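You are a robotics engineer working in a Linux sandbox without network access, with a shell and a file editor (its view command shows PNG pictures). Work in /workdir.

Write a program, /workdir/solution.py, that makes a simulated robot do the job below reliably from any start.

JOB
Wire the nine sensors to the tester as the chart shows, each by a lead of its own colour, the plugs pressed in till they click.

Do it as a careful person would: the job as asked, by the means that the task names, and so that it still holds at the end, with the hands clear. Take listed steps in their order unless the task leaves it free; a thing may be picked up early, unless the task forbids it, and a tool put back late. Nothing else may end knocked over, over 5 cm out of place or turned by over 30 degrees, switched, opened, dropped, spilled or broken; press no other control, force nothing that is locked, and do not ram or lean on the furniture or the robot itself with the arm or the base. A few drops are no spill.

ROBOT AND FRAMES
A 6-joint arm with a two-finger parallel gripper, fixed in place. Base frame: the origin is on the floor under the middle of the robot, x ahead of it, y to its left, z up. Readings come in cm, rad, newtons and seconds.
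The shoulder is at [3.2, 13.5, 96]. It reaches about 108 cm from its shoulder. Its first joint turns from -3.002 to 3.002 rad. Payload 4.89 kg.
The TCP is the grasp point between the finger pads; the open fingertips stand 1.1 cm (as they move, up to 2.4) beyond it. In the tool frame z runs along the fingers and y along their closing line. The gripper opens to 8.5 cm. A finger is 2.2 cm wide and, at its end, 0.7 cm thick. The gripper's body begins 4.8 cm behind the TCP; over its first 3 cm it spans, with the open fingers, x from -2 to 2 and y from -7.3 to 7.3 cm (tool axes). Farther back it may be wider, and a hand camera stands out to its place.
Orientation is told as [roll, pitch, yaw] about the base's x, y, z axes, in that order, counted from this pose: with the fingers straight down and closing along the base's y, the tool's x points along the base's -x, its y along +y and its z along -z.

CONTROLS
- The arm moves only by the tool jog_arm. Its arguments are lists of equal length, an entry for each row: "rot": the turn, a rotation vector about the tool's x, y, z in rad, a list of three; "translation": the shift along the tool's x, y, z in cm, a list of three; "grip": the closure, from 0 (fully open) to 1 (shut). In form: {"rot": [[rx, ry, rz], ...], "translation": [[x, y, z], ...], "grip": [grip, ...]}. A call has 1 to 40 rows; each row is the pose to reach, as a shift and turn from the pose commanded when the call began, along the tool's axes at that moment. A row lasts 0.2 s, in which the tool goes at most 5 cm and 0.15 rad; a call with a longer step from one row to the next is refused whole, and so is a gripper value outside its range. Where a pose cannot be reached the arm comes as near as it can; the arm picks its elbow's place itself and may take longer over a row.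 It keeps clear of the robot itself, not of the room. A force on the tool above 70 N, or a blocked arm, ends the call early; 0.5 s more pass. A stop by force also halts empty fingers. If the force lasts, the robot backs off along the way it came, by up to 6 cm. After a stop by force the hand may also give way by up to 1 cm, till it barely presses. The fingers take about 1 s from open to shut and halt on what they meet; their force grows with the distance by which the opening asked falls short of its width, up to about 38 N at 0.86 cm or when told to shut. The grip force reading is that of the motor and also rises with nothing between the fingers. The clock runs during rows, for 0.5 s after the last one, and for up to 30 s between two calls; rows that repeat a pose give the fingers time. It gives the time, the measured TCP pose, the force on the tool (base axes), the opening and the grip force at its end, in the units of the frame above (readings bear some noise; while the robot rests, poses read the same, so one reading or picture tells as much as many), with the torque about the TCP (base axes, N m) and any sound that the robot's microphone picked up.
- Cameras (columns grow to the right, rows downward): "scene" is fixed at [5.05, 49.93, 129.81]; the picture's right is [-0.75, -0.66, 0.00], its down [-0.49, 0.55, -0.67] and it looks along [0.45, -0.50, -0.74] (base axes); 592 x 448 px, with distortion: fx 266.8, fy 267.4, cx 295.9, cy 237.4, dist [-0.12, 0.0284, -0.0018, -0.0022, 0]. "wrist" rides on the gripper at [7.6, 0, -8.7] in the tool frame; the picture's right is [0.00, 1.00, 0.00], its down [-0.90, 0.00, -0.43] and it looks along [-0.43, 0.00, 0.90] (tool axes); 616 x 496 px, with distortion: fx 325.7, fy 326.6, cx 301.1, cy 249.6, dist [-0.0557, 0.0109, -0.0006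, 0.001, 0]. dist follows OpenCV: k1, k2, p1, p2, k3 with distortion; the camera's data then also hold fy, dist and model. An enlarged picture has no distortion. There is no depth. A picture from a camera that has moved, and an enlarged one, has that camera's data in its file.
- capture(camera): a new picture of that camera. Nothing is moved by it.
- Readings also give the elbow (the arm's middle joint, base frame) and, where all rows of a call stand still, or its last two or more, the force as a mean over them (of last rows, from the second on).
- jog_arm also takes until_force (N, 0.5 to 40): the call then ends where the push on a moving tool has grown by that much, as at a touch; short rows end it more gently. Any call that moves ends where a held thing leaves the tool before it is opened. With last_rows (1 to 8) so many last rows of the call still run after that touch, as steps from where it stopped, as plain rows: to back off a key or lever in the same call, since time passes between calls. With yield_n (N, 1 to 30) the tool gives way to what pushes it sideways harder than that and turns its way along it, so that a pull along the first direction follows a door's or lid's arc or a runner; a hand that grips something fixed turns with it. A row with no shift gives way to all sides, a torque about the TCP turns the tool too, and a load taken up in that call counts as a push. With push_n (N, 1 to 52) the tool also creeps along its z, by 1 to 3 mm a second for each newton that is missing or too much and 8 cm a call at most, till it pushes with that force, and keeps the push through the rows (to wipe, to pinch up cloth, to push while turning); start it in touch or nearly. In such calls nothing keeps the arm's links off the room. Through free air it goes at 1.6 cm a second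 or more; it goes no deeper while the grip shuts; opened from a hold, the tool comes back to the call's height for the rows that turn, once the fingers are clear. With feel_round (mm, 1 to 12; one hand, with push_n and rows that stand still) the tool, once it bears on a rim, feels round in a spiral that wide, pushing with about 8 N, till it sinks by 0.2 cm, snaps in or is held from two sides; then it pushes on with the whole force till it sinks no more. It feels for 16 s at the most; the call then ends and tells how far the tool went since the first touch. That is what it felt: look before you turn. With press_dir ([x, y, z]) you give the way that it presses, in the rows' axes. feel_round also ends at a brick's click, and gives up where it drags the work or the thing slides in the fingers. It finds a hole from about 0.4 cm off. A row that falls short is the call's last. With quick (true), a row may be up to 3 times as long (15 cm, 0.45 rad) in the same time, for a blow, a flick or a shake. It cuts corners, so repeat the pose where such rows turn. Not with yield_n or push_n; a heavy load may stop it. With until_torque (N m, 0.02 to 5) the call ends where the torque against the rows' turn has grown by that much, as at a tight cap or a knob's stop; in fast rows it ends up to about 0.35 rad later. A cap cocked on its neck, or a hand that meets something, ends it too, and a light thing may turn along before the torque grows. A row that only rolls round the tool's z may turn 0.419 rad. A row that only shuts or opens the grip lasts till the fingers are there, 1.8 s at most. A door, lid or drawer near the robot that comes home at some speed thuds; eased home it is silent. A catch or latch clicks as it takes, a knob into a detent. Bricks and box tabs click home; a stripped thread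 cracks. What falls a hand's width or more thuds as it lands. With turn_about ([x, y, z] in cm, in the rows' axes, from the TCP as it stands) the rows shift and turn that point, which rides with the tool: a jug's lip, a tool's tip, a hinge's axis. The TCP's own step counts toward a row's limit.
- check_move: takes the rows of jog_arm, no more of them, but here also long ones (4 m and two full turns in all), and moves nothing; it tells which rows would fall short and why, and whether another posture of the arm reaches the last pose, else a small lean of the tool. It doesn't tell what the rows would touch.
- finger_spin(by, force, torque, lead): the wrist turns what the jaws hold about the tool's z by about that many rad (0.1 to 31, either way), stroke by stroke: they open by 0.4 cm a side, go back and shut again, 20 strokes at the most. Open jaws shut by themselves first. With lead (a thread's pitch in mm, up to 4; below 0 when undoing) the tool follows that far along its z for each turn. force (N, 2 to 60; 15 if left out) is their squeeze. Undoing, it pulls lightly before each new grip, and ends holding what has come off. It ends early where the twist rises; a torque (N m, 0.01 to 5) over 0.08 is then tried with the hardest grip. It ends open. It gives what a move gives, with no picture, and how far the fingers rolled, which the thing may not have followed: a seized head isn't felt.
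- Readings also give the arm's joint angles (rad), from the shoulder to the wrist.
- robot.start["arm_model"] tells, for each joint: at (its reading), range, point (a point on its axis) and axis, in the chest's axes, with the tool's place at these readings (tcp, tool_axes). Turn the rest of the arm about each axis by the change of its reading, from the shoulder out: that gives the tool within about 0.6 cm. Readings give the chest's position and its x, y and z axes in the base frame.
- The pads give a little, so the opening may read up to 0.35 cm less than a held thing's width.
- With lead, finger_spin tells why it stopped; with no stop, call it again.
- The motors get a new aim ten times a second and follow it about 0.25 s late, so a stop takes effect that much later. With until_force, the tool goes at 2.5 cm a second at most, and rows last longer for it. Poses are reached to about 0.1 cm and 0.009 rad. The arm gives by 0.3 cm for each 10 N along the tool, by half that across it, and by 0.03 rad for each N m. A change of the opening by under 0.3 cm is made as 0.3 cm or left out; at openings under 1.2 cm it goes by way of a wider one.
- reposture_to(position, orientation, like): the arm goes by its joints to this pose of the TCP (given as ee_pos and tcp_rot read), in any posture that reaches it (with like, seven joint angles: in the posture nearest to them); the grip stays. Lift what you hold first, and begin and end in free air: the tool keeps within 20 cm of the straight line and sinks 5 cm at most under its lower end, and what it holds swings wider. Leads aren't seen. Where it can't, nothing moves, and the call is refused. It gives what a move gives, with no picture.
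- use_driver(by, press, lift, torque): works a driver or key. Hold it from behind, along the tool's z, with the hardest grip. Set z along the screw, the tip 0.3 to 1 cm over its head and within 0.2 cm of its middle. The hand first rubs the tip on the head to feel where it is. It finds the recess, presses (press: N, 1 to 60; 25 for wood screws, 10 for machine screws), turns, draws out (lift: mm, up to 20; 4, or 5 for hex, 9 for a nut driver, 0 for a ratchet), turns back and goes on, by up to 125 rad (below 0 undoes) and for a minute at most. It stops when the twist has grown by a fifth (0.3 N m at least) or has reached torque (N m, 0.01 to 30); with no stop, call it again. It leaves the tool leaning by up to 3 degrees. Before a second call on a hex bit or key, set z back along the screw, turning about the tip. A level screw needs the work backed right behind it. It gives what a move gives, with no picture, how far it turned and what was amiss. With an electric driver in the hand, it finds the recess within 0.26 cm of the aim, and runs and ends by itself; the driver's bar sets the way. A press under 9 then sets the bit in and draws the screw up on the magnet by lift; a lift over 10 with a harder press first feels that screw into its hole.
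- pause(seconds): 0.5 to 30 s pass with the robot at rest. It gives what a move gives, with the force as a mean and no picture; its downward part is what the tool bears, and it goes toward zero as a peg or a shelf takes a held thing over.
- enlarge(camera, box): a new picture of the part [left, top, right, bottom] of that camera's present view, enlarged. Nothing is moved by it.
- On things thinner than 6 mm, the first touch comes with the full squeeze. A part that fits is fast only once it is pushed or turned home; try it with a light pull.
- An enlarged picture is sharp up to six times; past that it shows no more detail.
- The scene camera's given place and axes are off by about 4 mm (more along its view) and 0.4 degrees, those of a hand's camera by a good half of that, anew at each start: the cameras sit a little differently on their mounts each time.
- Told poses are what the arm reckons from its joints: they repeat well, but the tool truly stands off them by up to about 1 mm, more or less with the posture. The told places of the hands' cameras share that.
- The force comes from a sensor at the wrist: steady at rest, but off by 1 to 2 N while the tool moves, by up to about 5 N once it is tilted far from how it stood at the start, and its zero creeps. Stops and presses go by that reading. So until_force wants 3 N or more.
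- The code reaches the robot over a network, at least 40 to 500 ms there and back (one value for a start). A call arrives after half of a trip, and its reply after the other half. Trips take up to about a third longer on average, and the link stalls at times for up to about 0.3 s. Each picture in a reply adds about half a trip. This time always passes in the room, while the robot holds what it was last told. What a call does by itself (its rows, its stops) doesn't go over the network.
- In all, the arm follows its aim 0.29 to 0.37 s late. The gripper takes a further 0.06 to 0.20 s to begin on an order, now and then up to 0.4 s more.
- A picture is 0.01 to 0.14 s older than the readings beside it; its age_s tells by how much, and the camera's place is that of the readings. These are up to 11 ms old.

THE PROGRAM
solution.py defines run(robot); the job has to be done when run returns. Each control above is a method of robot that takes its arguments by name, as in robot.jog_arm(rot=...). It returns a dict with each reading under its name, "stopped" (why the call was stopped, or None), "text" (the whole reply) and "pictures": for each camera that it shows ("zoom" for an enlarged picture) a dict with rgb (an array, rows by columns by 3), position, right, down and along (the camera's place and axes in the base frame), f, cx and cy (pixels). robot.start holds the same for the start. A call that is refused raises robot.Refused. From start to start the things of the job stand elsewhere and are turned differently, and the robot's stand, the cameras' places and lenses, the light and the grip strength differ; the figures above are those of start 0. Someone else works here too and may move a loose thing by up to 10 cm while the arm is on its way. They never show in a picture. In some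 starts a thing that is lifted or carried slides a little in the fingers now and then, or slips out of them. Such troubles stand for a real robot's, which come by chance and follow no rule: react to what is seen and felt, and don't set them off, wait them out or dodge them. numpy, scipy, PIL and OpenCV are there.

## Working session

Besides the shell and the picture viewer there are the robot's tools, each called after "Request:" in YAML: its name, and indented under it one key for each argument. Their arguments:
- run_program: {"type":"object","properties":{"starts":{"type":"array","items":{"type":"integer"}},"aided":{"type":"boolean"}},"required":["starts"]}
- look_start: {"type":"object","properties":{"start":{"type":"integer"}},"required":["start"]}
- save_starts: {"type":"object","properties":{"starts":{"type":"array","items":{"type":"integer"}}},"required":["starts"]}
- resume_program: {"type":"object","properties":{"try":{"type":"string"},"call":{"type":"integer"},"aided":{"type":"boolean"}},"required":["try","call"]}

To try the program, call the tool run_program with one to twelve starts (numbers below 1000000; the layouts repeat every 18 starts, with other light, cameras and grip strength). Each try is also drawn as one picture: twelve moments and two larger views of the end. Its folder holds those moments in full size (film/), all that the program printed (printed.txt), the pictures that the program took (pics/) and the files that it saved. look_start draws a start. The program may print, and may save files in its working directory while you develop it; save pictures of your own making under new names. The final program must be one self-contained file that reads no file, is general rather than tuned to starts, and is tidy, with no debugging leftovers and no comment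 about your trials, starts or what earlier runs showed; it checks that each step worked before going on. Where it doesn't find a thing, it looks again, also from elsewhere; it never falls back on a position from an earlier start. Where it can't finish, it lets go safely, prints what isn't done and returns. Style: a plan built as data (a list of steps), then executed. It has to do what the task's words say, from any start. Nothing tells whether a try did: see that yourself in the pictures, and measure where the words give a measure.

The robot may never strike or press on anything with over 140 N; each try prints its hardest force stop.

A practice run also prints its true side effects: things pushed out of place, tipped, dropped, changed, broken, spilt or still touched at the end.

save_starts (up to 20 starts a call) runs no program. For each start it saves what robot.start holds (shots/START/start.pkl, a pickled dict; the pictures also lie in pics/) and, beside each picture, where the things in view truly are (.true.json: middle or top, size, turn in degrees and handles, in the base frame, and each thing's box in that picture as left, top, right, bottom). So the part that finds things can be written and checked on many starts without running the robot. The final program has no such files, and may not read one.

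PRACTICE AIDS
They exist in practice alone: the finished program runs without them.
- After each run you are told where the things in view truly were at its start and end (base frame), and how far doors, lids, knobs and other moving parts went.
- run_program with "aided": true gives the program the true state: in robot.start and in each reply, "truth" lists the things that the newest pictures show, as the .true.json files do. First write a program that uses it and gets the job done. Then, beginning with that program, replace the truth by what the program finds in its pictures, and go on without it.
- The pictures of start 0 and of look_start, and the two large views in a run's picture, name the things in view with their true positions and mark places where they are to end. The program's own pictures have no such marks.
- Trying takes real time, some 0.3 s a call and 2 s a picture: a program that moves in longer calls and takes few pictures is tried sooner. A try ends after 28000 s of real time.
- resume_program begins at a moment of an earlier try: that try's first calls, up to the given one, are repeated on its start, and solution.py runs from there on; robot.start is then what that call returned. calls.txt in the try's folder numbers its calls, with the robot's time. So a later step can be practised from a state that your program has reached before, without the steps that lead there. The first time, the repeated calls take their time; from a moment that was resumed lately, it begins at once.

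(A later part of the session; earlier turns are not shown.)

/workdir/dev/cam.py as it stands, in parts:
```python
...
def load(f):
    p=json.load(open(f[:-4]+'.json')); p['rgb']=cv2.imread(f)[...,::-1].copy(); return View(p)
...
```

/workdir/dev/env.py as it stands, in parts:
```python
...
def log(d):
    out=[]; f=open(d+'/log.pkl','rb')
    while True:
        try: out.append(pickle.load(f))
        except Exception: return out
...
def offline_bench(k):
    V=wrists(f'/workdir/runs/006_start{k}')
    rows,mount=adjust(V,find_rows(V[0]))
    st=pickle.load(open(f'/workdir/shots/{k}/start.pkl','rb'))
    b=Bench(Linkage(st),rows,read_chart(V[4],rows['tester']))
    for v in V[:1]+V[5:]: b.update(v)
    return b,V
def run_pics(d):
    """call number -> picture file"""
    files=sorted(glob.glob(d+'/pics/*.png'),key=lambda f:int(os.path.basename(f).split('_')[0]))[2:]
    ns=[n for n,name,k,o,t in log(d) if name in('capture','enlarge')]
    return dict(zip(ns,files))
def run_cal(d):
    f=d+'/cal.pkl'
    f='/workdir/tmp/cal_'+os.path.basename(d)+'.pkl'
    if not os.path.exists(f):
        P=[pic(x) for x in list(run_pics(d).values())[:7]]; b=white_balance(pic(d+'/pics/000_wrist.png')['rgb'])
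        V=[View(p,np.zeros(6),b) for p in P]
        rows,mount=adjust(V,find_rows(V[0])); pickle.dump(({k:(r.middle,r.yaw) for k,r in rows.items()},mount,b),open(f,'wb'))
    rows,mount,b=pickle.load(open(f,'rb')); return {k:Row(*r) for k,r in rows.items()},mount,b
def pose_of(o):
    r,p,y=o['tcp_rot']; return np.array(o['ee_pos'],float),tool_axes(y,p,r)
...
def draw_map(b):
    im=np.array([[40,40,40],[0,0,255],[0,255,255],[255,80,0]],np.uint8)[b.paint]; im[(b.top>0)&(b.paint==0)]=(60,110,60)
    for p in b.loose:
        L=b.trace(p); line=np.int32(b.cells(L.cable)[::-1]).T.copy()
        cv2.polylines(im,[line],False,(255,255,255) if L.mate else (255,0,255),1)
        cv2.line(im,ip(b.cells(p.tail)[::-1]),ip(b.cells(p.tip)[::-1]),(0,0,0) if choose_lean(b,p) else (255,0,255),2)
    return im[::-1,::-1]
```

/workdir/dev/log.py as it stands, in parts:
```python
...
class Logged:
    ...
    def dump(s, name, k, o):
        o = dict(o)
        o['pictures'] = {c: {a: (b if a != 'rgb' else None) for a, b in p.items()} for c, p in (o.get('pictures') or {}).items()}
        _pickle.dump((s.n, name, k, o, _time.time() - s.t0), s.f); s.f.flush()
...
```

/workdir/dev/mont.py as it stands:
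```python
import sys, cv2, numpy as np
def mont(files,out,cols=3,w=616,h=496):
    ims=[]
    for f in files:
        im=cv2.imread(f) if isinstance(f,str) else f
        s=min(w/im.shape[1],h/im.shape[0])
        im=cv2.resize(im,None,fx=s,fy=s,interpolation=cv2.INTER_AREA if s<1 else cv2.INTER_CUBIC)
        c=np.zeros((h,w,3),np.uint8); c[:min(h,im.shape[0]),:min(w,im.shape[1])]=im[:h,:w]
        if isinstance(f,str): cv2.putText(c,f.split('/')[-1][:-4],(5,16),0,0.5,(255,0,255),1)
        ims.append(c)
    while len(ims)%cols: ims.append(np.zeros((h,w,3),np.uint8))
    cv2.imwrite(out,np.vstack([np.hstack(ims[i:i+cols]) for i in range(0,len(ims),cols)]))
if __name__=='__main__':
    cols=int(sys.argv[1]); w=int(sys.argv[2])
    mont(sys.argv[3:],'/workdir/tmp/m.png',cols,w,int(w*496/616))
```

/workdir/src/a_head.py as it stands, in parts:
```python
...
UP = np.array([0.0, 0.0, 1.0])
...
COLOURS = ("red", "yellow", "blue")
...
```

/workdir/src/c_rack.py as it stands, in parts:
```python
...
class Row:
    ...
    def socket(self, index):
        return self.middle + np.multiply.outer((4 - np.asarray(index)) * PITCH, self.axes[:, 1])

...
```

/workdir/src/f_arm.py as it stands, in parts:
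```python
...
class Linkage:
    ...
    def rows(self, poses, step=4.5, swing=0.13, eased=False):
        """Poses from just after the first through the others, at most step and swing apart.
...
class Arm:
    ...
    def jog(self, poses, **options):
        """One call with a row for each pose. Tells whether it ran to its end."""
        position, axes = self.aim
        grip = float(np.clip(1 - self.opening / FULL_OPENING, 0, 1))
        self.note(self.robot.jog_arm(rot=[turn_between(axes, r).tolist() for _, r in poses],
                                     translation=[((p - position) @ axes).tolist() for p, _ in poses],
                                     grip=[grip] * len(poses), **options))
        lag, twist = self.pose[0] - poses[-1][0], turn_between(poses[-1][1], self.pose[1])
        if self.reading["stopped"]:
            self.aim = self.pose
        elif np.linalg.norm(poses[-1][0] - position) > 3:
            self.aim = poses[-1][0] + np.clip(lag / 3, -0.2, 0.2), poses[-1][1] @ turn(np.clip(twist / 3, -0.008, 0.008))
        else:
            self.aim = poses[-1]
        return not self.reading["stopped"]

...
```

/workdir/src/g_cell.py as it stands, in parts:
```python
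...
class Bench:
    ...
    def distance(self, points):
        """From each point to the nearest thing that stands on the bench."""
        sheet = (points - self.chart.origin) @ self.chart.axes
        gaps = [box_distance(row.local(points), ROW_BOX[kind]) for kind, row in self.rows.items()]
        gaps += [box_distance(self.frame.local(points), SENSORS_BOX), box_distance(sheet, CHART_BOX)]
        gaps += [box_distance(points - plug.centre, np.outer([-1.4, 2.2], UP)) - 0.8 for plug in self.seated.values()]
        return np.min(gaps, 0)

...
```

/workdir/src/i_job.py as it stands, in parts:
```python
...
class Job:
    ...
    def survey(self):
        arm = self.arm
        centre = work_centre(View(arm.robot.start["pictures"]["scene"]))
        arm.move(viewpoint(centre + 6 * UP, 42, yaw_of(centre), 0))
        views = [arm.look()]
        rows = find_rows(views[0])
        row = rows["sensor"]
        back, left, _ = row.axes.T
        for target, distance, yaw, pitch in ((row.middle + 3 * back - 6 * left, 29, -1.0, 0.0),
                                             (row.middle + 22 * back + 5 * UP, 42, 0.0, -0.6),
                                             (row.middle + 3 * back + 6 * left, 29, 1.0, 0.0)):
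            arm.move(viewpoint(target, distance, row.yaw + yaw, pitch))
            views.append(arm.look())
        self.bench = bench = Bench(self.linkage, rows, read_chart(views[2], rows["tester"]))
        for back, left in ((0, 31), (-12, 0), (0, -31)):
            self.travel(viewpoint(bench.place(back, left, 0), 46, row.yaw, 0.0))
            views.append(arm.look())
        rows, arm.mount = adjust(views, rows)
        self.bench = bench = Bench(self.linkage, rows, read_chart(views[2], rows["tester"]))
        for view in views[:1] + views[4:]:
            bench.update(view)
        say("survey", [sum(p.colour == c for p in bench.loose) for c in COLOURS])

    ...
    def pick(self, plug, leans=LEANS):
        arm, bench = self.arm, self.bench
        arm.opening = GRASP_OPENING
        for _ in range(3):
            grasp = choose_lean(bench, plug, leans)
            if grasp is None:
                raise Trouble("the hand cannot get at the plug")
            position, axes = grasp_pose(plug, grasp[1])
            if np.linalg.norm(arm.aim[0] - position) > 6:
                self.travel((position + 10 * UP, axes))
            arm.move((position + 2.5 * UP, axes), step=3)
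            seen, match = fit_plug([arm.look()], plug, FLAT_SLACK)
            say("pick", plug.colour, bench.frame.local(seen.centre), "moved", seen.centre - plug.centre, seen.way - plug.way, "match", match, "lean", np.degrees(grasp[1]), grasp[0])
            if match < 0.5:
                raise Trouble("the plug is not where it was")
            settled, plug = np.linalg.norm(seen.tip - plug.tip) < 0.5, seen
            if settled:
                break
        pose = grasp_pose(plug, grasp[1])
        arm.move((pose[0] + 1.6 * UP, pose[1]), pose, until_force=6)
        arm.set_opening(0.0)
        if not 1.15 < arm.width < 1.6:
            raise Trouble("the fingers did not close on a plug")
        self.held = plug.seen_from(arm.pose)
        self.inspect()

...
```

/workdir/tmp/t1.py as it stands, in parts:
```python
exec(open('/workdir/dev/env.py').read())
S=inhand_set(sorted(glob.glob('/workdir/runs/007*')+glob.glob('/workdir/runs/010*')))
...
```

```bash
cd /workdir && python3 - <<'E'
exec(open('dev/env.py').read())
for s,c in ((1,54),(4,104)):
    d=f'runs/011_start{s}'
    aim=None
    for n,name,k,o,t in log(d):
        if 'ee_pos' not in o: continue
        if name=='jog_arm':
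            goal=pose[0]+pose[1]@k['translation'][-1]
            err=np.array(o['ee_pos'])-goal
            if np.linalg.norm(err)>1.0 and not o['stopped'] or c-5<=n<=c: print(s,n,len(k['rot']),k.get('until_force'),goal,err,(o['stopped'] or '')[:40], o['text'][:150].replace('\n',' | ') if np.linalg.norm(err)>2 else '')
        pose=pose_of(o)
E
```

```text
1 28 7 35 [70.9  -3.41 82.7 ] [0.06 0.07 1.19]  
1 29 1 None [70.95 -3.33 85.09] [-0.01 -0.05 -1.18]  
1 46 7 35 [ 81.64 -19.21  82.44] [-0.05 -0.02  1.14]  
1 47 1 None [ 81.59 -19.23  84.78] [ 0.02  0.04 -1.18]  
1 49 4 5 [ 82.48 -21.69  96.57] [-0.19 -0.05 -5.29]  clock: 111.1 | ee_pos: [82.29, -21.74, 91.28] | tcp_rot: [-0.005, -0.738, 1.838] | ft_force: [-3.0, -0.8, -1.1] | moment: [0.17, -0.27, -0.3] | width: 2.28 | fing
1 50 16 None [ 70.27  -0.91 103.3 ] [0.04 0.03 0.07]  
1 53 20 None [58.15 -3.66 81.37] [ 0.08  0.05 -0.02]  
1 54 3 None [58.2  -3.64 74.05] [0.03 0.06 2.09] stopped in row 3: the force on the tool  clock: 122.1 | ee_pos: [58.23, -3.58, 76.14] | tcp_rot: [-0.009, 1.054, -1.475] | ft_force: [-2.9, -0.7, 0.3] | moment: [0.1, -0.16, -0.33] | width: 2.56 | finger
1 66 8 35 [70.98 12.54 82.62] [0.01 0.11 1.14]  
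1 67 1 None [70.99 12.66 84.96] [-0.01 -0.06 -1.18]  
1 84 7 35 [82.18  0.99 82.48] [-0.02  0.01  1.21]  
1 85 1 None [82.17  0.98 84.89] [-0.02  0.05 -1.18]  
1 104 6 35 [70.99  0.53 82.65] [0.   0.09 1.13]  
1 105 1 None [70.99  0.63 84.98] [-0.01 -0.05 -1.18]  
1 124 4 5 [83.33 -9.14 96.86] [-0.18  0.15 -3.32]  clock: 312.3 | ee_pos: [83.15, -8.99, 93.54] | tcp_rot: [-0.007, -0.714, 2.101] | ft_force: [-2.3, -0.8, -1.4] | moment: [0.2, -0.18, -0.23] | width: 2.28 | finge
1 141 7 35 [ 70.91 -14.5   82.81] [ 0.02 -0.    1.04]  
1 142 1 None [ 70.93 -14.51  85.05] [-0.01  0.05 -1.18]  
1 178 7 35 [70.95 16.62 82.61] [0.03 0.   1.17]  
1 179 1 None [70.97 16.61 84.98] [-0.   -0.02 -1.18]  
1 196 6 35 [82.    9.25 83.08] [-0.01  0.06  1.12]  
1 197 1 None [82.    9.29 85.4 ] [-0.02  0.04 -1.18]  
1 216 7 35 [70.55  1.18 82.66] [0.   0.   1.12]  
1 217 1 None [70.55  1.17 84.98] [ 0.    0.06 -1.18]  
1 234 8 35 [81.88 16.54 83.1 ] [0.04 0.04 1.23]  
1 235 1 None [81.93 16.59 85.53] [-0.04 -0.05 -1.17]  
1 254 7 35 [ 70.53 -10.69  82.69] [ 0.02 -0.06  1.08]  
1 255 1 None [ 70.55 -10.76  84.97] [ 0.01  0.04 -1.16]  
1 277 7 35 [81.02  9.14 82.63] [ 0.03 -0.01  1.21]  
1 278 1 None [81.05  9.15 85.04] [ 0.   -0.06 -1.17]  
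1 316 7 35 [ 81.47 -11.04  82.99] [ 0.04 -0.01  1.08]  
1 317 1 None [ 81.51 -11.06  85.27] [-0.01  0.05 -1.17]  
4 28 7 35 [75.88 17.6  82.65] [0.08 0.04 1.16]  
4 29 1 None [75.96 17.66 85.01] [-0.01 -0.07 -1.18]  
4 51 8 35 [86.57  5.83 82.8 ] [ 0.05 -0.17  1.5 ]  
4 54 5 None [86.64  5.5  87.94] [-0.09  0.23 -1.6 ]  
4 58 8 35 [86.46  6.07 82.37] [ 0.1  -0.2   1.31]  
4 59 1 None [86.56  5.87 84.88] [-0.01  0.04 -1.18]  
4 78 6 35 [76.09  5.73 82.56] [-0.04  0.04  1.22]  
4 79 1 None [76.05  5.78 84.98] [-0.05 -0.07 -1.19]  
4 96 7 35 [86.95 -1.87 83.04] [0.03 0.09 1.23]  
4 97 1 None [86.98 -1.8  85.47] [-0.02  0.06 -1.18]  
4 99 4 5 [87.96 -3.63 97.7 ] [-0.16 -0.05 -5.66]  clock: 233.8 | ee_pos: [87.8, -3.68, 92.04] | tcp_rot: [-0.004, -0.543, 2.093] | ft_force: [1.4, -0.4, -1.2] | moment: [0.15, 0.25, 0.1] | width: 2.28 | finger_fo
4 100 17 None [ 75.18   3.96 103.14] [-0.05 -0.06 -0.02]  
4 103 19 None [65.23 20.59 81.03] [0.11 0.14 0.05]  
4 104 3 None [65.34 20.72 73.78] [0.1  0.06 2.3 ] stopped in row 3: the force on the tool  clock: 245.5 | ee_pos: [65.44, 20.78, 76.08] | tcp_rot: [0.004, 1.085, 1.301] | ft_force: [-2.4, -0.7, 5.5] | moment: [0.09, -0.1, -0.08] | width: 2.59 | finger_f
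4 116 7 35 [75.99 -5.96 82.63] [0.02 0.01 1.14]  
4 117 1 None [76.01 -5.96 84.97] [-0.02  0.06 -1.17]  
4 153 6 35 [75.9  -9.85 82.72] [0.08 0.01 1.17]  
4 154 1 None [75.98 -9.86 85.09] [-0.02  0.06 -1.17]  
4 171 8 35 [82.97  3.94 81.69] [-0.1  -0.01  1.55]  
4 174 5 None [82.68  3.94 87.42] [ 0.3  -0.01 -2.26]  clock: 425.0 | ee_pos: [82.98, 3.93, 85.16] | tcp_rot: [-0.002, -0.965, 0.002] | ft_force: [-2.9, -1.7, -0.5] | moment: [0.18, -0.32, 0.04] | width: 1.39 | finger
4 178 8 35 [82.87  3.89 81.66] [-0.1   0.    1.58]  
4 181 5 None [82.58  3.9  87.41] [ 0.29 -0.05 -2.27]  clock: 435.9 | ee_pos: [82.87, 3.85, 85.14] | tcp_rot: [0.006, -0.962, -0.004] | ft_force: [-1.8, -2.2, -0.1] | moment: [0.22, -0.18, 0.1] | width: 1.39 | finger_
4 190 8 35 [82.65  3.96 81.75] [-0.06  0.    1.52]  
4 193 5 None [82.45  3.98 87.45] [ 0.14 -0.03 -2.2 ]  clock: 451.9 | ee_pos: [82.59, 3.95, 85.25] | tcp_rot: [-0.001, -0.953, -0.005] | ft_force: [-2.4, -1.4, 0.2] | moment: [0.15, -0.21, 0.03] | width: 1.39 | finger
```

```bash
cd /workdir && python3 - <<'E'
exec(open('dev/env.py').read())
for s,cs in ((1,(49,124,280,301)),(4,(99,))):
    d=f'runs/011_start{s}'
    for n,name,k,o,t in log(d):
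        if n in cs: print(s,n,np.round(k['translation'],2).tolist(),o['text'].replace('\n',' | '),{a:b for a,b in o.items() if a not in('text','truth','pictures')}.keys()); print()
E
```

```text
1 49 [[0.0, -0.0, -4.0], [-2.27, -0.02, -6.44], [-4.55, -0.03, -8.87], [-6.82, -0.05, -11.31]] clock: 111.1 | ee_pos: [82.29, -21.74, 91.28] | tcp_rot: [-0.005, -0.738, 1.838] | ft_force: [-3.0, -0.8, -1.1] | moment: [0.17, -0.27, -0.3] | width: 2.28 | finger_force: 0.0 | joint angles: [-0.588, 1.33, 0.0, 0.019, 0.749, 1.108, -2.567] | elbow: [40.7, -22.33, 106.21] | out of reach, approached as far as the arm can: row 3 (row 3: joint 3 at its end (1 is at the shoulder); short by 2.0 cm and 0.0 rad) | joints allow a turn about the tool's z of: [5.585, -0.349] | chest position: [-0.02, 0.0, 96.01] | chest axes: [[1.0, 0.0, 0.0], [0.0, 1.0, 0.0], [0.0, 0.0, 1.0]] dict_keys(['stopped', 'clock', 'ee_pos', 'tcp_rot', 'ft_force', 'moment', 'width', 'finger_force', 'joint angles', 'elbow', 'out of reach, approached as far as the arm can', "joints allow a turn about the tool's z of", 'chest position', 'chest axes'])

1 124 [[0.0, -0.0, -4.0], [-2.19, -0.0, -6.52], [-4.37, -0.0, -9.03], [-6.56, -0.0, -11.55]] clock: 312.3 | ee_pos: [83.15, -8.99, 93.54] | tcp_rot: [-0.007, -0.714, 2.101] | ft_force: [-2.3, -0.8, -1.4] | moment: [0.2, -0.18, -0.23] | width: 2.28 | finger_force: 0.1 | joint angles: [-0.414, 1.295, 0.0, 0.019, 0.705, 1.171, -2.641] | elbow: [43.7, -15.79, 107.61] | out of reach, approached as far as the arm can: row 4 (row 4: joint 3 at its end (1 is at the shoulder); short by 3.2 cm and 0.0 rad) | joints allow a turn about the tool's z of: [5.585, -0.349] | chest position: [0.02, 0.0, 96.0] | chest axes: [[1.0, 0.0, 0.0], [0.0, 1.0, 0.0], [0.0, 0.0, 1.0]] | stops so far: 1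, the hardest at 70 N dict_keys(['stopped', 'clock', 'ee_pos', 'tcp_rot', 'ft_force', 'moment', 'width', 'finger_force', 'joint angles', 'elbow', 'out of reach, approached as far as the arm can', "joints allow a turn about the tool's z of", 'chest position', 'chest axes', 'stops so far'])

1 280 [[-0.0, 0.0, -4.0], [-2.19, -0.01, -6.51], [-4.38, -0.03, -9.03], [-6.56, -0.04, -11.54]] clock: 708.4 | ee_pos: [81.11, 11.35, 86.5] | tcp_rot: [-0.003, -0.718, -1.569] | ft_force: [1.5, -1.4, -1.7] | moment: [-0.07, 0.17, -0.14] | width: 2.28 | finger_force: 0.0 | joint angles: [0.18, 0.899, 0.0, 1.098, 1.838, 2.274, 1.806] | elbow: [38.62, 6.59, 122.5] | joints allow a turn about the tool's z of: [1.222, -4.712] | chest position: [0.02, -0.01, 96.0] | chest axes: [[1.0, 0.0, -0.0001], [0.0, 1.0, 0.0], [0.0001, 0.0, 1.0]] | stops so far: 1, the hardest at 70 N | stopped in row 2: the force on the tool changed by as much as was asked; the commanded pose now lies on the row's line, as far along as the tool got dict_keys(['stopped', 'clock', 'ee_pos', 'tcp_rot', 'ft_force', 'moment', 'width', 'finger_force', 'joint angles', 'elbow', "joints allow a turn about the tool's z of", 'chest position', 'chest axes', 'stops so far', 'stopped in row 2'])

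1 301 [[0.0, 0.0, -4.0], [-2.21, 0.02, -6.5], [-4.41, 0.04, -9.0], [-6.62, 0.07, -11.5]] clock: 754.4 | ee_pos: [70.55, 10.04, 84.94] | tcp_rot: [0.003, -0.71, -1.578] | ft_force: [1.6, -3.7, 2.1] | moment: [-0.09, 0.21, -0.26] | width: 2.28 | finger_force: 0.0 | joint angles: [0.187, 0.695, 0.0, 1.527, 2.061, 2.265, 1.822] | elbow: [32.6, 5.69, 128.7] | joints allow a turn about the tool's z of: [1.222, -4.887] | chest position: [0.01, -0.02, 96.0] | chest axes: [[1.0, 0.0, 0.0], [0.0, 1.0, 0.0001], [0.0, -0.0001, 1.0]] | stops so far: 1, the hardest at 70 N | stopped in row 1: the force on the tool changed by as much as was asked; the commanded pose now lies on the row's line, as far along as the tool got dict_keys(['stopped', 'clock', 'ee_pos', 'tcp_rot', 'ft_force', 'moment', 'width', 'finger_force', 'joint angles', 'elbow', "joints allow a turn about the tool's z of", 'chest position', 'chest axes', 'stops so far', 'stopped in row 1'])

4 99 [[-0.0, 0.0, -4.0], [-1.73, -0.01, -6.85], [-3.46, -0.02, -9.7], [-5.18, -0.03, -12.55]] clock: 233.8 | ee_pos: [87.8, -3.68, 92.04] | tcp_rot: [-0.004, -0.543, 2.093] | ft_force: [1.4, -0.4, -1.2] | moment: [0.15, 0.25, 0.1] | width: 2.28 | finger_force: 0.1 | joint angles: [-0.314, 1.304, 0.0, 0.019, 0.904, 1.215, -2.482] | elbow: [45.18, -12.0, 107.21] | out of reach, approached as far as the arm can: row 3 (row 3: joint 3 at its end (1 is at the shoulder); short by 2.3 cm and 0.0 rad) | joints allow a turn about the tool's z of: [5.411, -0.524] | chest position: [0.0, -0.0, 96.0] | chest axes: [[1.0, 0.0, 0.0], [0.0, 1.0, 0.0], [0.0, 0.0, 1.0]] dict_keys(['stopped', 'clock', 'ee_pos', 'tcp_rot', 'ft_force', 'moment', 'width', 'finger_force', 'joint angles', 'elbow', 'out of reach, approached as far as the arm can', "joints allow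 a turn about the tool's z of", 'chest position', 'chest axes'])
```

```bash
cd /workdir && grep -E "^ +1(3[0-9]|4[0-5]) " runs/011_start3/say.txt | cut -c1-200; python3 - <<'E'
exec(open('dev/env.py').read())
F=run_pics('runs/011_start3'); G=run_pics('runs/011_start4')
print([n for n in F if n>140],[n for n in G if n>160])
mont([F[143],F[146],F[148],F[151],G[168],G[173],G[175],G[195]],'tmp/m.png',4,480,386)
E
```

```text
 132   352   447 WIRE 4 A cost -0.14 curl -3.1 side 1.0 27.5 True
 135   360   452 pick red [-5.44 26.85 -5.91] moved [-0.03 -0.02  0.  ] [-0. -0.  0.] match 0.97 lean 60.0 0.0
 138   364   456   held (array([-0.33,  0.03,  2.47]), 59.3) 1.0
 138   364   456   lay 123.99 yaw 104.99 0.0 clear 3.93
 143   383   499   held (array([-0.3 ,  0.05,  2.49]), 55.0) 0.97
 145   387   514   touch [ 0.01  0.02 -0.17] [-0.1 -0.5 -0.1] [] eye None
[143, 146, 148, 151, 153, 156, 158, 161, 163, 164] [163, 166, 168, 173, 175, 180, 182, 185, 187, 192, 194, 195]
```

View /workdir/tmp/m.png

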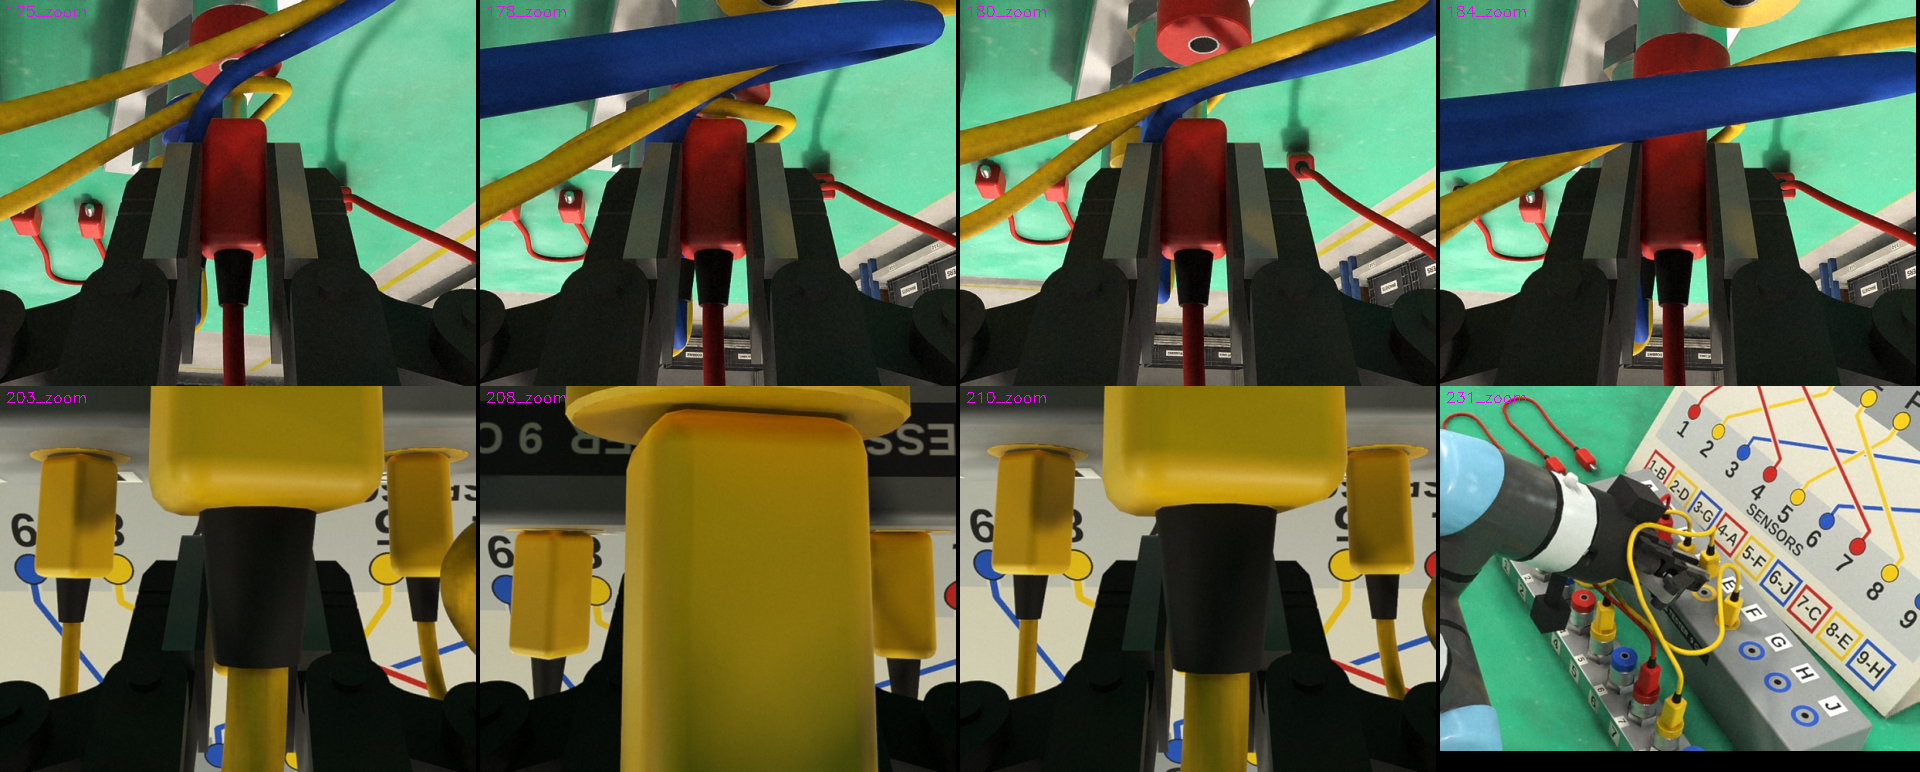

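```bash
cd /workdir && grep -v "^ *File\|^    " runs/011_start0/say.txt | tail -n 14 | cut -c1-200; for s in 0 1 3 4; do echo S$s; grep -E "MATE|held|WIRE" runs/011_start$s/say.txt | python3 -c "
import sys,re
out=''
for l in sys.stdin:
    if 'WIRE' in l: out+='\n'+' '.join(l.split()[4:6])+' c'+l.split()[9]+' s'+l.split()[11]+': '
    elif 'MATE' in l: w=l.split(); out+=f' | al {w[5]} fr {w[7]} turn {w[12]} dip {w[14]} roll {w[16]} | '
    else:
        v=re.findall(r'-?\d+\.\d*',l.split('held')[1]); out+=(f'({v[0]},{v[2]},{v[3]})' if len(v)>3 else '(-)')
print(out)" | cut -c1-260; done; python3 - <<'E'
exec(open('dev/env.py').read())
F=run_pics('runs/011_start0'); k=sorted(F)[-6:]
mont([F[n] for n in k],'tmp/m.png',3,616,496)
E
```

```text
 122   310   416   push [ 0.08  0.03 -1.04] [-4.4  3.1 17.8] ['snap']
 128   321   438 WIRE 4 A cost -0.59 curl -3.2 side 1.0 28.0 True
 131   328   443 pick red [-9.78 16.56 -5.98] moved [ 0.1  -0.01  0.01] [ 0.01 -0.    0.  ] match 1.0 lean 55.0 0.83
 134   331   446   held (array([-0.49,  0.01,  2.42]), 54.6) 0.99
 134   331   446   lay 124.02 yaw -164.98 1.57 clear 3.21
 139   356   495   held (array([-0.51,  0.01,  2.42]), 54.2) 0.99
 141   360   503   touch [ 0.07 -0.03 -0.56] [-0.5 -0.1 -1.1] [] eye [ 0.08 -0.01  0.  ]
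 142   362   508   push [ 0.05 -0.02 -1.05] [ 2.5  2.2 24.8] ['snap']
 149   380   531   fits [(array([66.2 , 10.5 , 75.13]), np.float64(1.0)), (array([78.22, 19.97, 74.56]), np.float64(1.0))]
 149   380   531   MATE along 15.51 front 0.69 z 75.13 turn front -36.64 dip 16.39 roll -61.46
 152   383   534 pick red [-9.21 16.5  -5.6 ] moved [ 0.04  0.03 -0.04] [-0.    0.01  0.02] match 1.0 lean 60.0 0.0
 154   387   537 
<run_path>.Trouble: the fingers did not close on a plug

S0

2 D c3.1 s-1.0: (-0.49,2.46,59.3)(-0.51,2.48,59.2) | al 19.83 fr -2.7 turn -28.52 dip 10.76 roll 2.28 | (-0.6,2.42,49.1)(-0.6,2.42,49.1)
5 F c3.1 s-1.0: (-0.52,2.48,59.1)(-0.54,2.52,59.2) | al 19.82 fr -3.69 turn -32.04 dip 13.08 roll 0.14 | (-0.61,2.45,53.5)(-0.61,2.49,53.3)
8 E c-3.2 s1.0: (-0.3,2.42,61.5)(-0.3,2.47,61.5) | al 20.87 fr -1.1 turn 13.99 dip 29.46 roll -0.8 | (-0.9,2.56,48.0)(-0.94,2.61,47.3)
4 A c-3.2 s1.0: (-0.49,2.42,54.6)(-0.51,2.42,54.2) | al 15.51 fr 0.69 turn -36.64 dip 16.39 roll -61.46 | 
S1

6 J c3.1 s-1.0: (-0.52,2.46,59.5)(-0.52,2.47,59.3) | al 20.98 fr -1.56 turn -26.38 dip 1.87 roll 11.75 | (-0.83,2.42,47.9)(-0.83,2.42,47.4)
2 D c3.1 s-1.0: (-0.51,2.34,59.4)(-0.5,2.34,59.2) | al 21.11 fr 1.59 turn -5.7 dip 1.68 roll 1.02 | (-0.73,2.47,47.8)(-0.76,2.48,47.6)
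5 F c3.1 s-1.0: (-0.55,2.39,59.0)(-0.55,2.36,59.1) | al 20.48 fr -2.39 turn -22.78 dip 11.85 roll 1.8 | (-0.64,2.37,49.3)(-0.66,2.36,49.0)
8 E c-3.3 s1.0: (-0.32,2.33,59.8)(-0.32,2.37,59.2) | al 21.1 fr -2.2 turn -19.63 dip 12.6 roll -7.18 | (-0.57,2.49,53.6)(-)
1 B c3.1 s-1.0: (-0.5,2.42,59.4)(-0.53,2.36,59.7) | al 19.54 fr -2.16 turn -29.46 dip 16.0 roll -0.07 | (-0.57,2.54,58.2)(-0.65,2.56,57.9)
4 A c-3.1 s1.0: (-0.58,2.45,59.0)(-) | al 20.58 fr -3.77 turn -24.27 dip 22.34 roll 1.21 | (-0.49,2.52,59.1)(-0.53,2.54,59.0)
7 C c-3.2 s1.0: (-0.51,2.39,59.7)(-0.52,2.43,59.1) | al 20.59 fr -3.31 turn -21.06 dip 11.68 roll 0.43 | (-0.66,2.44,49.0)(-)(-)(-)
3 G c3.3 s-1.0: (-0.52,2.35,49.7)(-) | al 21.2 fr -2.35 turn 20.27 dip 33.71 roll 7.42 | (-0.68,2.55,54.7)(-0.71,2.55,54.6)
S3

8 E c-3.2 s1.0: (-0.57,2.4,59.5)(-0.58,2.42,59.5)(-0.59,2.44,59.4)(-0.58,2.43,59.6) | al 20.24 fr 0.48 turn -14.89 dip 16.8 roll -0.54 | (-0.51,2.4,54.0)(-0.53,2.43,53.7)
2 D c3.4 s-1.0: (-0.6,2.5,59.1)(-0.56,2.49,59.1) | al 20.67 fr 2.02 turn -7.57 dip 14.42 roll -7.14 | (-0.44,2.42,58.9)(-0.43,2.42,58.4)
3 G c3.1 s-1.0: (-0.59,2.5,59.3)(-0.57,2.49,59.8) | al 20.86 fr -3.16 turn -20.3 dip 4.97 roll -0.4 | (-0.49,2.24,36.9)(-0.51,2.27,37.4)
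4 A c-3.1 s1.0: (-0.33,2.47,59.3)(-0.3,2.49,55.0)(-0.3,2.56,55.2)(-0.29,2.55,55.0)(-)(-0.27,2.59,55.1)(-0.24,2.47,54.8)(-0.29,2.55,55.1)(-0.34,2.56,55.5)
S4

2 D c3.1 s-1.0: (-0.54,2.41,59.4)(-0.54,2.43,59.0) | al 20.72 fr -2.48 turn -22.79 dip 11.19 roll 3.07 | (-0.7,2.59,52.9)(-0.79,2.63,52.5)(-0.77,2.64,52.5)(-0.77,2.62,52.5)(-1.12,2.26,58.2)(-1.09,2.29,56.2)
5 F c3.3 s-1.0: (-0.66,2.46,59.0)(-0.68,2.47,58.9) | al 20.85 fr -2.77 turn -24.28 dip 17.74 roll 7.93 | (-0.62,2.6,58.8)(-0.67,2.62,58.9)
7 C c-3.1 s1.0: (-0.71,2.57,58.7)(-0.75,2.56,58.5) | al 19.8 fr -3.25 turn -30.68 dip 24.62 roll -0.54 | (-0.62,2.59,58.8)(-0.62,2.61,58.9)
8 E c-3.2 s1.0: (-0.54,2.54,58.9)(-0.54,2.56,58.8) | al 20.51 fr -0.5 turn 18.32 dip 31.16 roll -6.56 | (-1.29,2.8,34.9)(-)(-)(-)(-)(-)(-)(-)(-)
```

View /workdir/tmp/m.png

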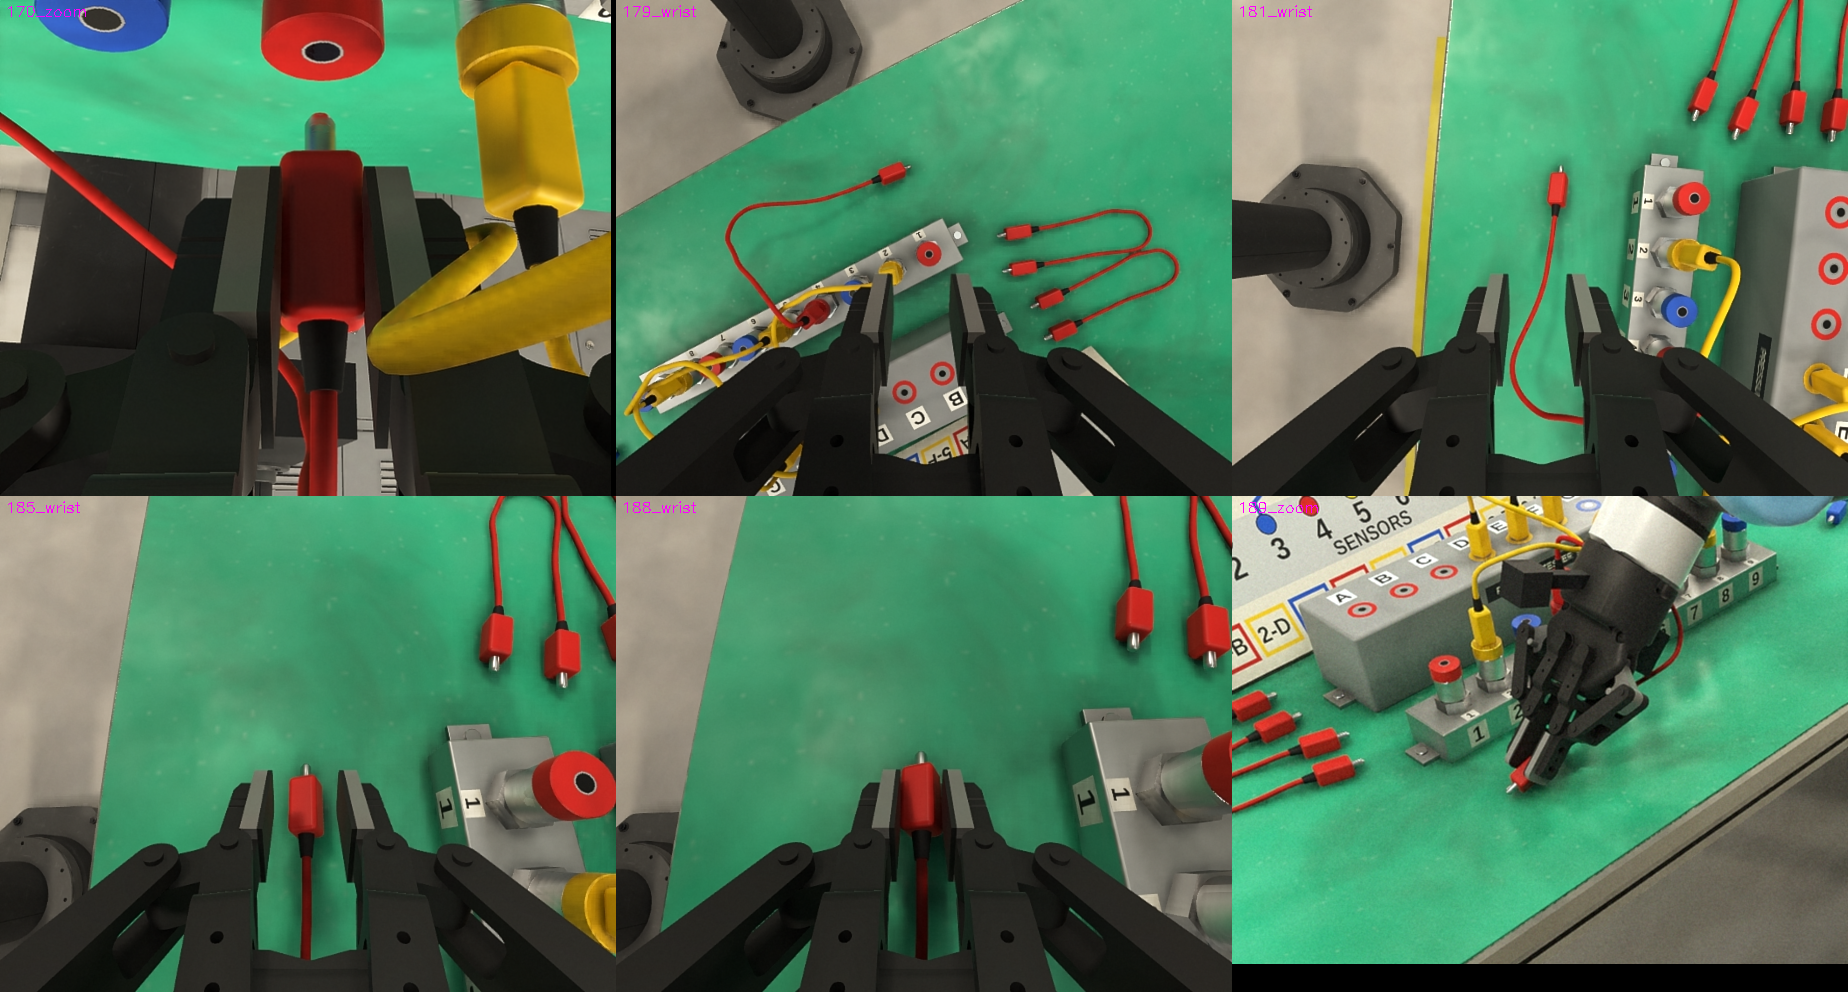

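```bash
cd /workdir && python3 - <<'E'
exec(open('dev/env.py').read())
for s in (0,1,3,4):
    L=log(f'runs/011_start{s}'); W=[]; prev=0
    for n,name,k,o,t in L:
        if name=='jog_arm':
            g=k['grip'][-1]
            if g==1 and prev<1: W.append((o['width'],o['finger_force']))
            prev=g
    print(s,W)
    print({x['name'] for n,name,k,o,t in L for x in o.get('truth',[])}, {str(o.get('heard')) for n,name,k,o,t in L})
d='runs/011_start4'; rows,mount,b=run_cal(d)
for n,name,k,o,t in log(d):
    if n in(171,172):
        pose=pose_of(o); print(o['moment'],o['ft_force'])
        s=rows['sensor'].socket(4)
        for h in (0,2.8,3.8,4.8): print(h,(s+h*UP-pose[0])@pose[1])
print(log(d)[0][3]['truth'][:3])
E
```

```text
0 [(1.4, 37.6), (1.4, 38.0), (1.4, 37.8), (1.4, 38.4), (1.4, 37.2), (1.4, 38.0), (1.4, 38.1), (1.8, 37.8)]
{'yellow lead', 'blue plug', 'blue lead', 'red lead', 'red plug', 'yellow plug'} {'snap', 'None'}
1 [(1.4, 31.7), (1.4, 31.9), (1.4, 32.0), (1.4, 32.1), (1.4, 31.8), (1.4, 31.8), (1.4, 32.1), (1.4, 32.3), (1.4, 31.9), (1.4, 32.1), (1.4, 31.6), (1.4, 32.0), (1.4, 31.9), (1.4, 31.4), (1.4, 31.8), (1.4, 32.0)]
{'yellow lead', 'blue plug', 'blue lead', 'red lead', 'red plug', 'yellow plug'} {'snap', 'None'}
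3 [(1.4, 27.8), (1.4, 27.8), (1.4, 27.6), (1.4, 28.2), (1.4, 28.1), (1.4, 28.2), (1.4, 27.9)]
{'yellow lead', 'blue plug', 'blue lead', 'red lead', 'red plug', 'yellow plug'} {'snap', 'None'}
4 [(1.39, 41.2), (1.39, 41.2), (1.39, 41.2), (1.39, 41.9), (1.39, 41.5), (1.39, 41.8), (1.39, 41.6), (1.39, 41.8)]
{'yellow lead', 'blue plug', 'blue lead', 'red lead', 'red plug', 'yellow plug'} {'snap', 'None'}
[0.24, -0.43, 0.1] [-6.8, -0.4, 28.0]
0 [ 6.26  0.01 -4.77]
2.8 [ 3.91  0.01 -6.3 ]
3.8 [ 3.07  0.01 -6.85]
4.8 [ 2.24  0.01 -7.4 ]
[0.26, -0.47, 0.13] [-8.6, -2.3, 43.3]
0 [ 6.17  0.03 -4.83]
2.8 [ 3.81  0.02 -6.33]
3.8 [ 2.96  0.02 -6.87]
4.8 [ 2.12  0.02 -7.4 ]
[{'name': 'red lead', 'centre': [69.3, 27.5, 74.3], 'corners': [[72.2, 32.7, 74.2], [69.3, 33.1, 74.2], [65.5, 21.2, 74.7], [69.4, 20.2, 74.7]], 'top_z': 74.7}, {'name': 'red plug', 'centre': [65.0, 19.0, 74.7], 'size': [1.4, 1.4, 4.8], 'yaw': -106.0, 'tilt': 90, 'foot_top_z': [74.0, 75.4]}, {'name': 'red plug', 'centre': [68.9, 18.1, 74.7], 'size': [1.4, 1.4, 4.8], 'yaw': -70.0, 'tilt': 90, 'foot_top_z': [74.0, 75.4]}]
```

```bash
cd /workdir
python3 - <<'E'
exec(open('dev/env.py').read())
ims=[]
for k in range(18):
    T={}
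    for f in glob.glob(f'shots/{k}/pics/*.true.json'):
        j=json.load(open(f)); j=j if isinstance(j,list) else j.get('things',j)
        for x in j: T[(x['name'],tuple(x['centre']))]=x
    im=np.full((300,480,3),255,np.uint8)
    P=lambda p:(int(240-p[1]*4),int(300-(p[0]-35)*4))
    for x in T.values():
        col={'red':(0,0,255),'yellow':(0,180,200),'blue':(255,0,0)}.get(x['name'].split()[0],(0,0,0))
        if 'lead' in x['name']: cv2.polylines(im,[np.int32([P(c) for c in x['corners']])],True,col,1)
        else: cv2.circle(im,P(x['centre']),3,col,-1)
    for r in (60,80,90): cv2.circle(im,P((0,0)),r*4,(200,200,200),1)
    cv2.putText(im,str(k),(5,20),0,0.7,(0,0,0),2); cv2.rectangle(im,(0,0),(479,299),(0,0,0)); ims.append(im)
mont(ims,'tmp/m.png',4,420,262)
E
```

```text
(no output)
```

View /workdir/tmp/m.png

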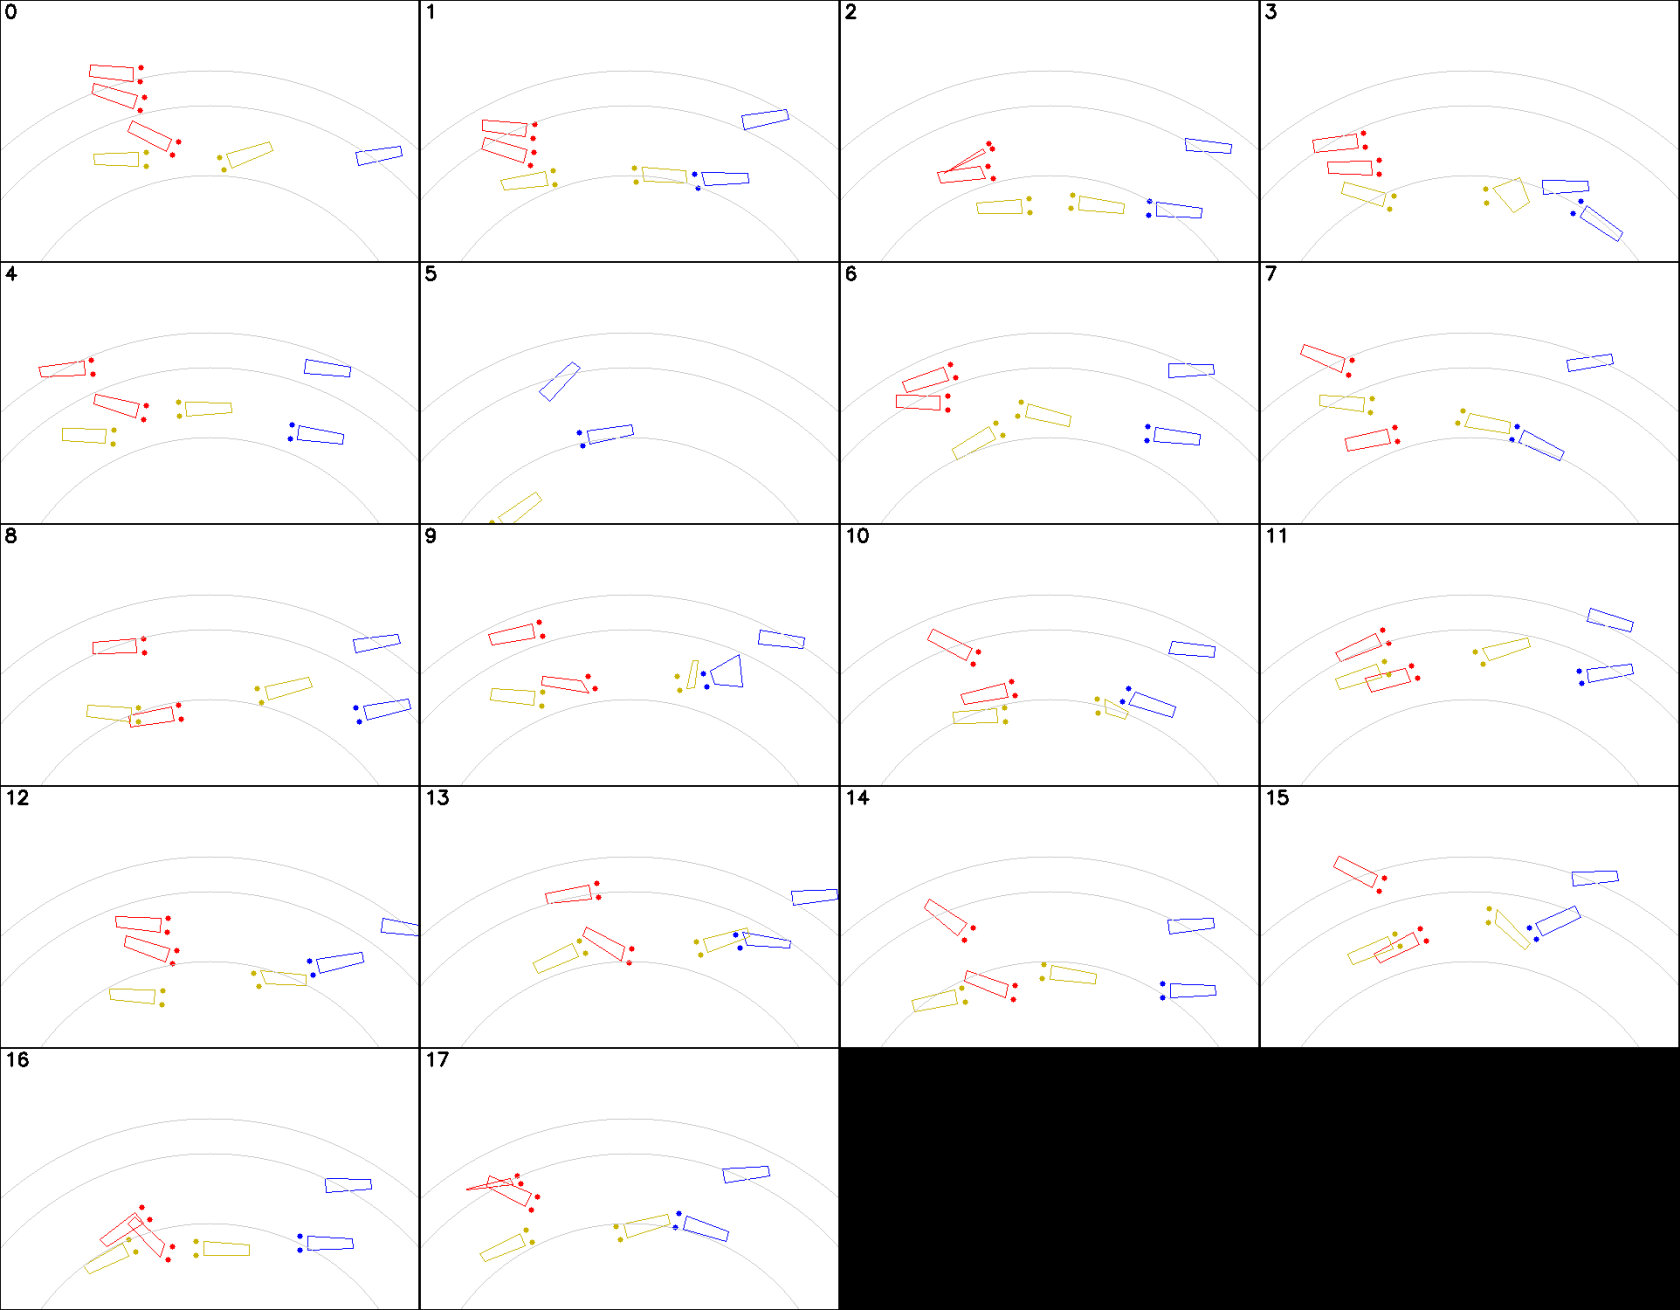

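```bash
cd /workdir && python3 - <<'E'
exec(open('dev/env.py').read())
ims=[]
for k in range(9):
    b,V=offline_bench(k)
    im=draw_map(b)[::-1,::-1].copy()
    d=b.distance(b.ground+0.5*UP)<0; im[d]=(150,150,150)
    im=im[::-1,::-1].copy(); cv2.putText(im,f'{k} {[sum(p.colour==c for p in b.loose) for c in COLOURS]} {b.frame.middle[:2].round(0)}',(5,30),0,1,(255,255,255),2)
    ims.append(im)
    pickle.dump(dict(rows={a:(r.middle,r.yaw) for a,r in b.rows.items()},chart=(b.chart.origin,b.chart.axes,b.chart.wiring),paint=b.paint,top=b.top,loose=[(p.colour,p.centre,p.axes) for p in b.loose]),open(f'tmp/bench{k}.pkl','wb'))
mont(ims,'tmp/m.png',3,640,340)
E
```

```text
(no output)
```

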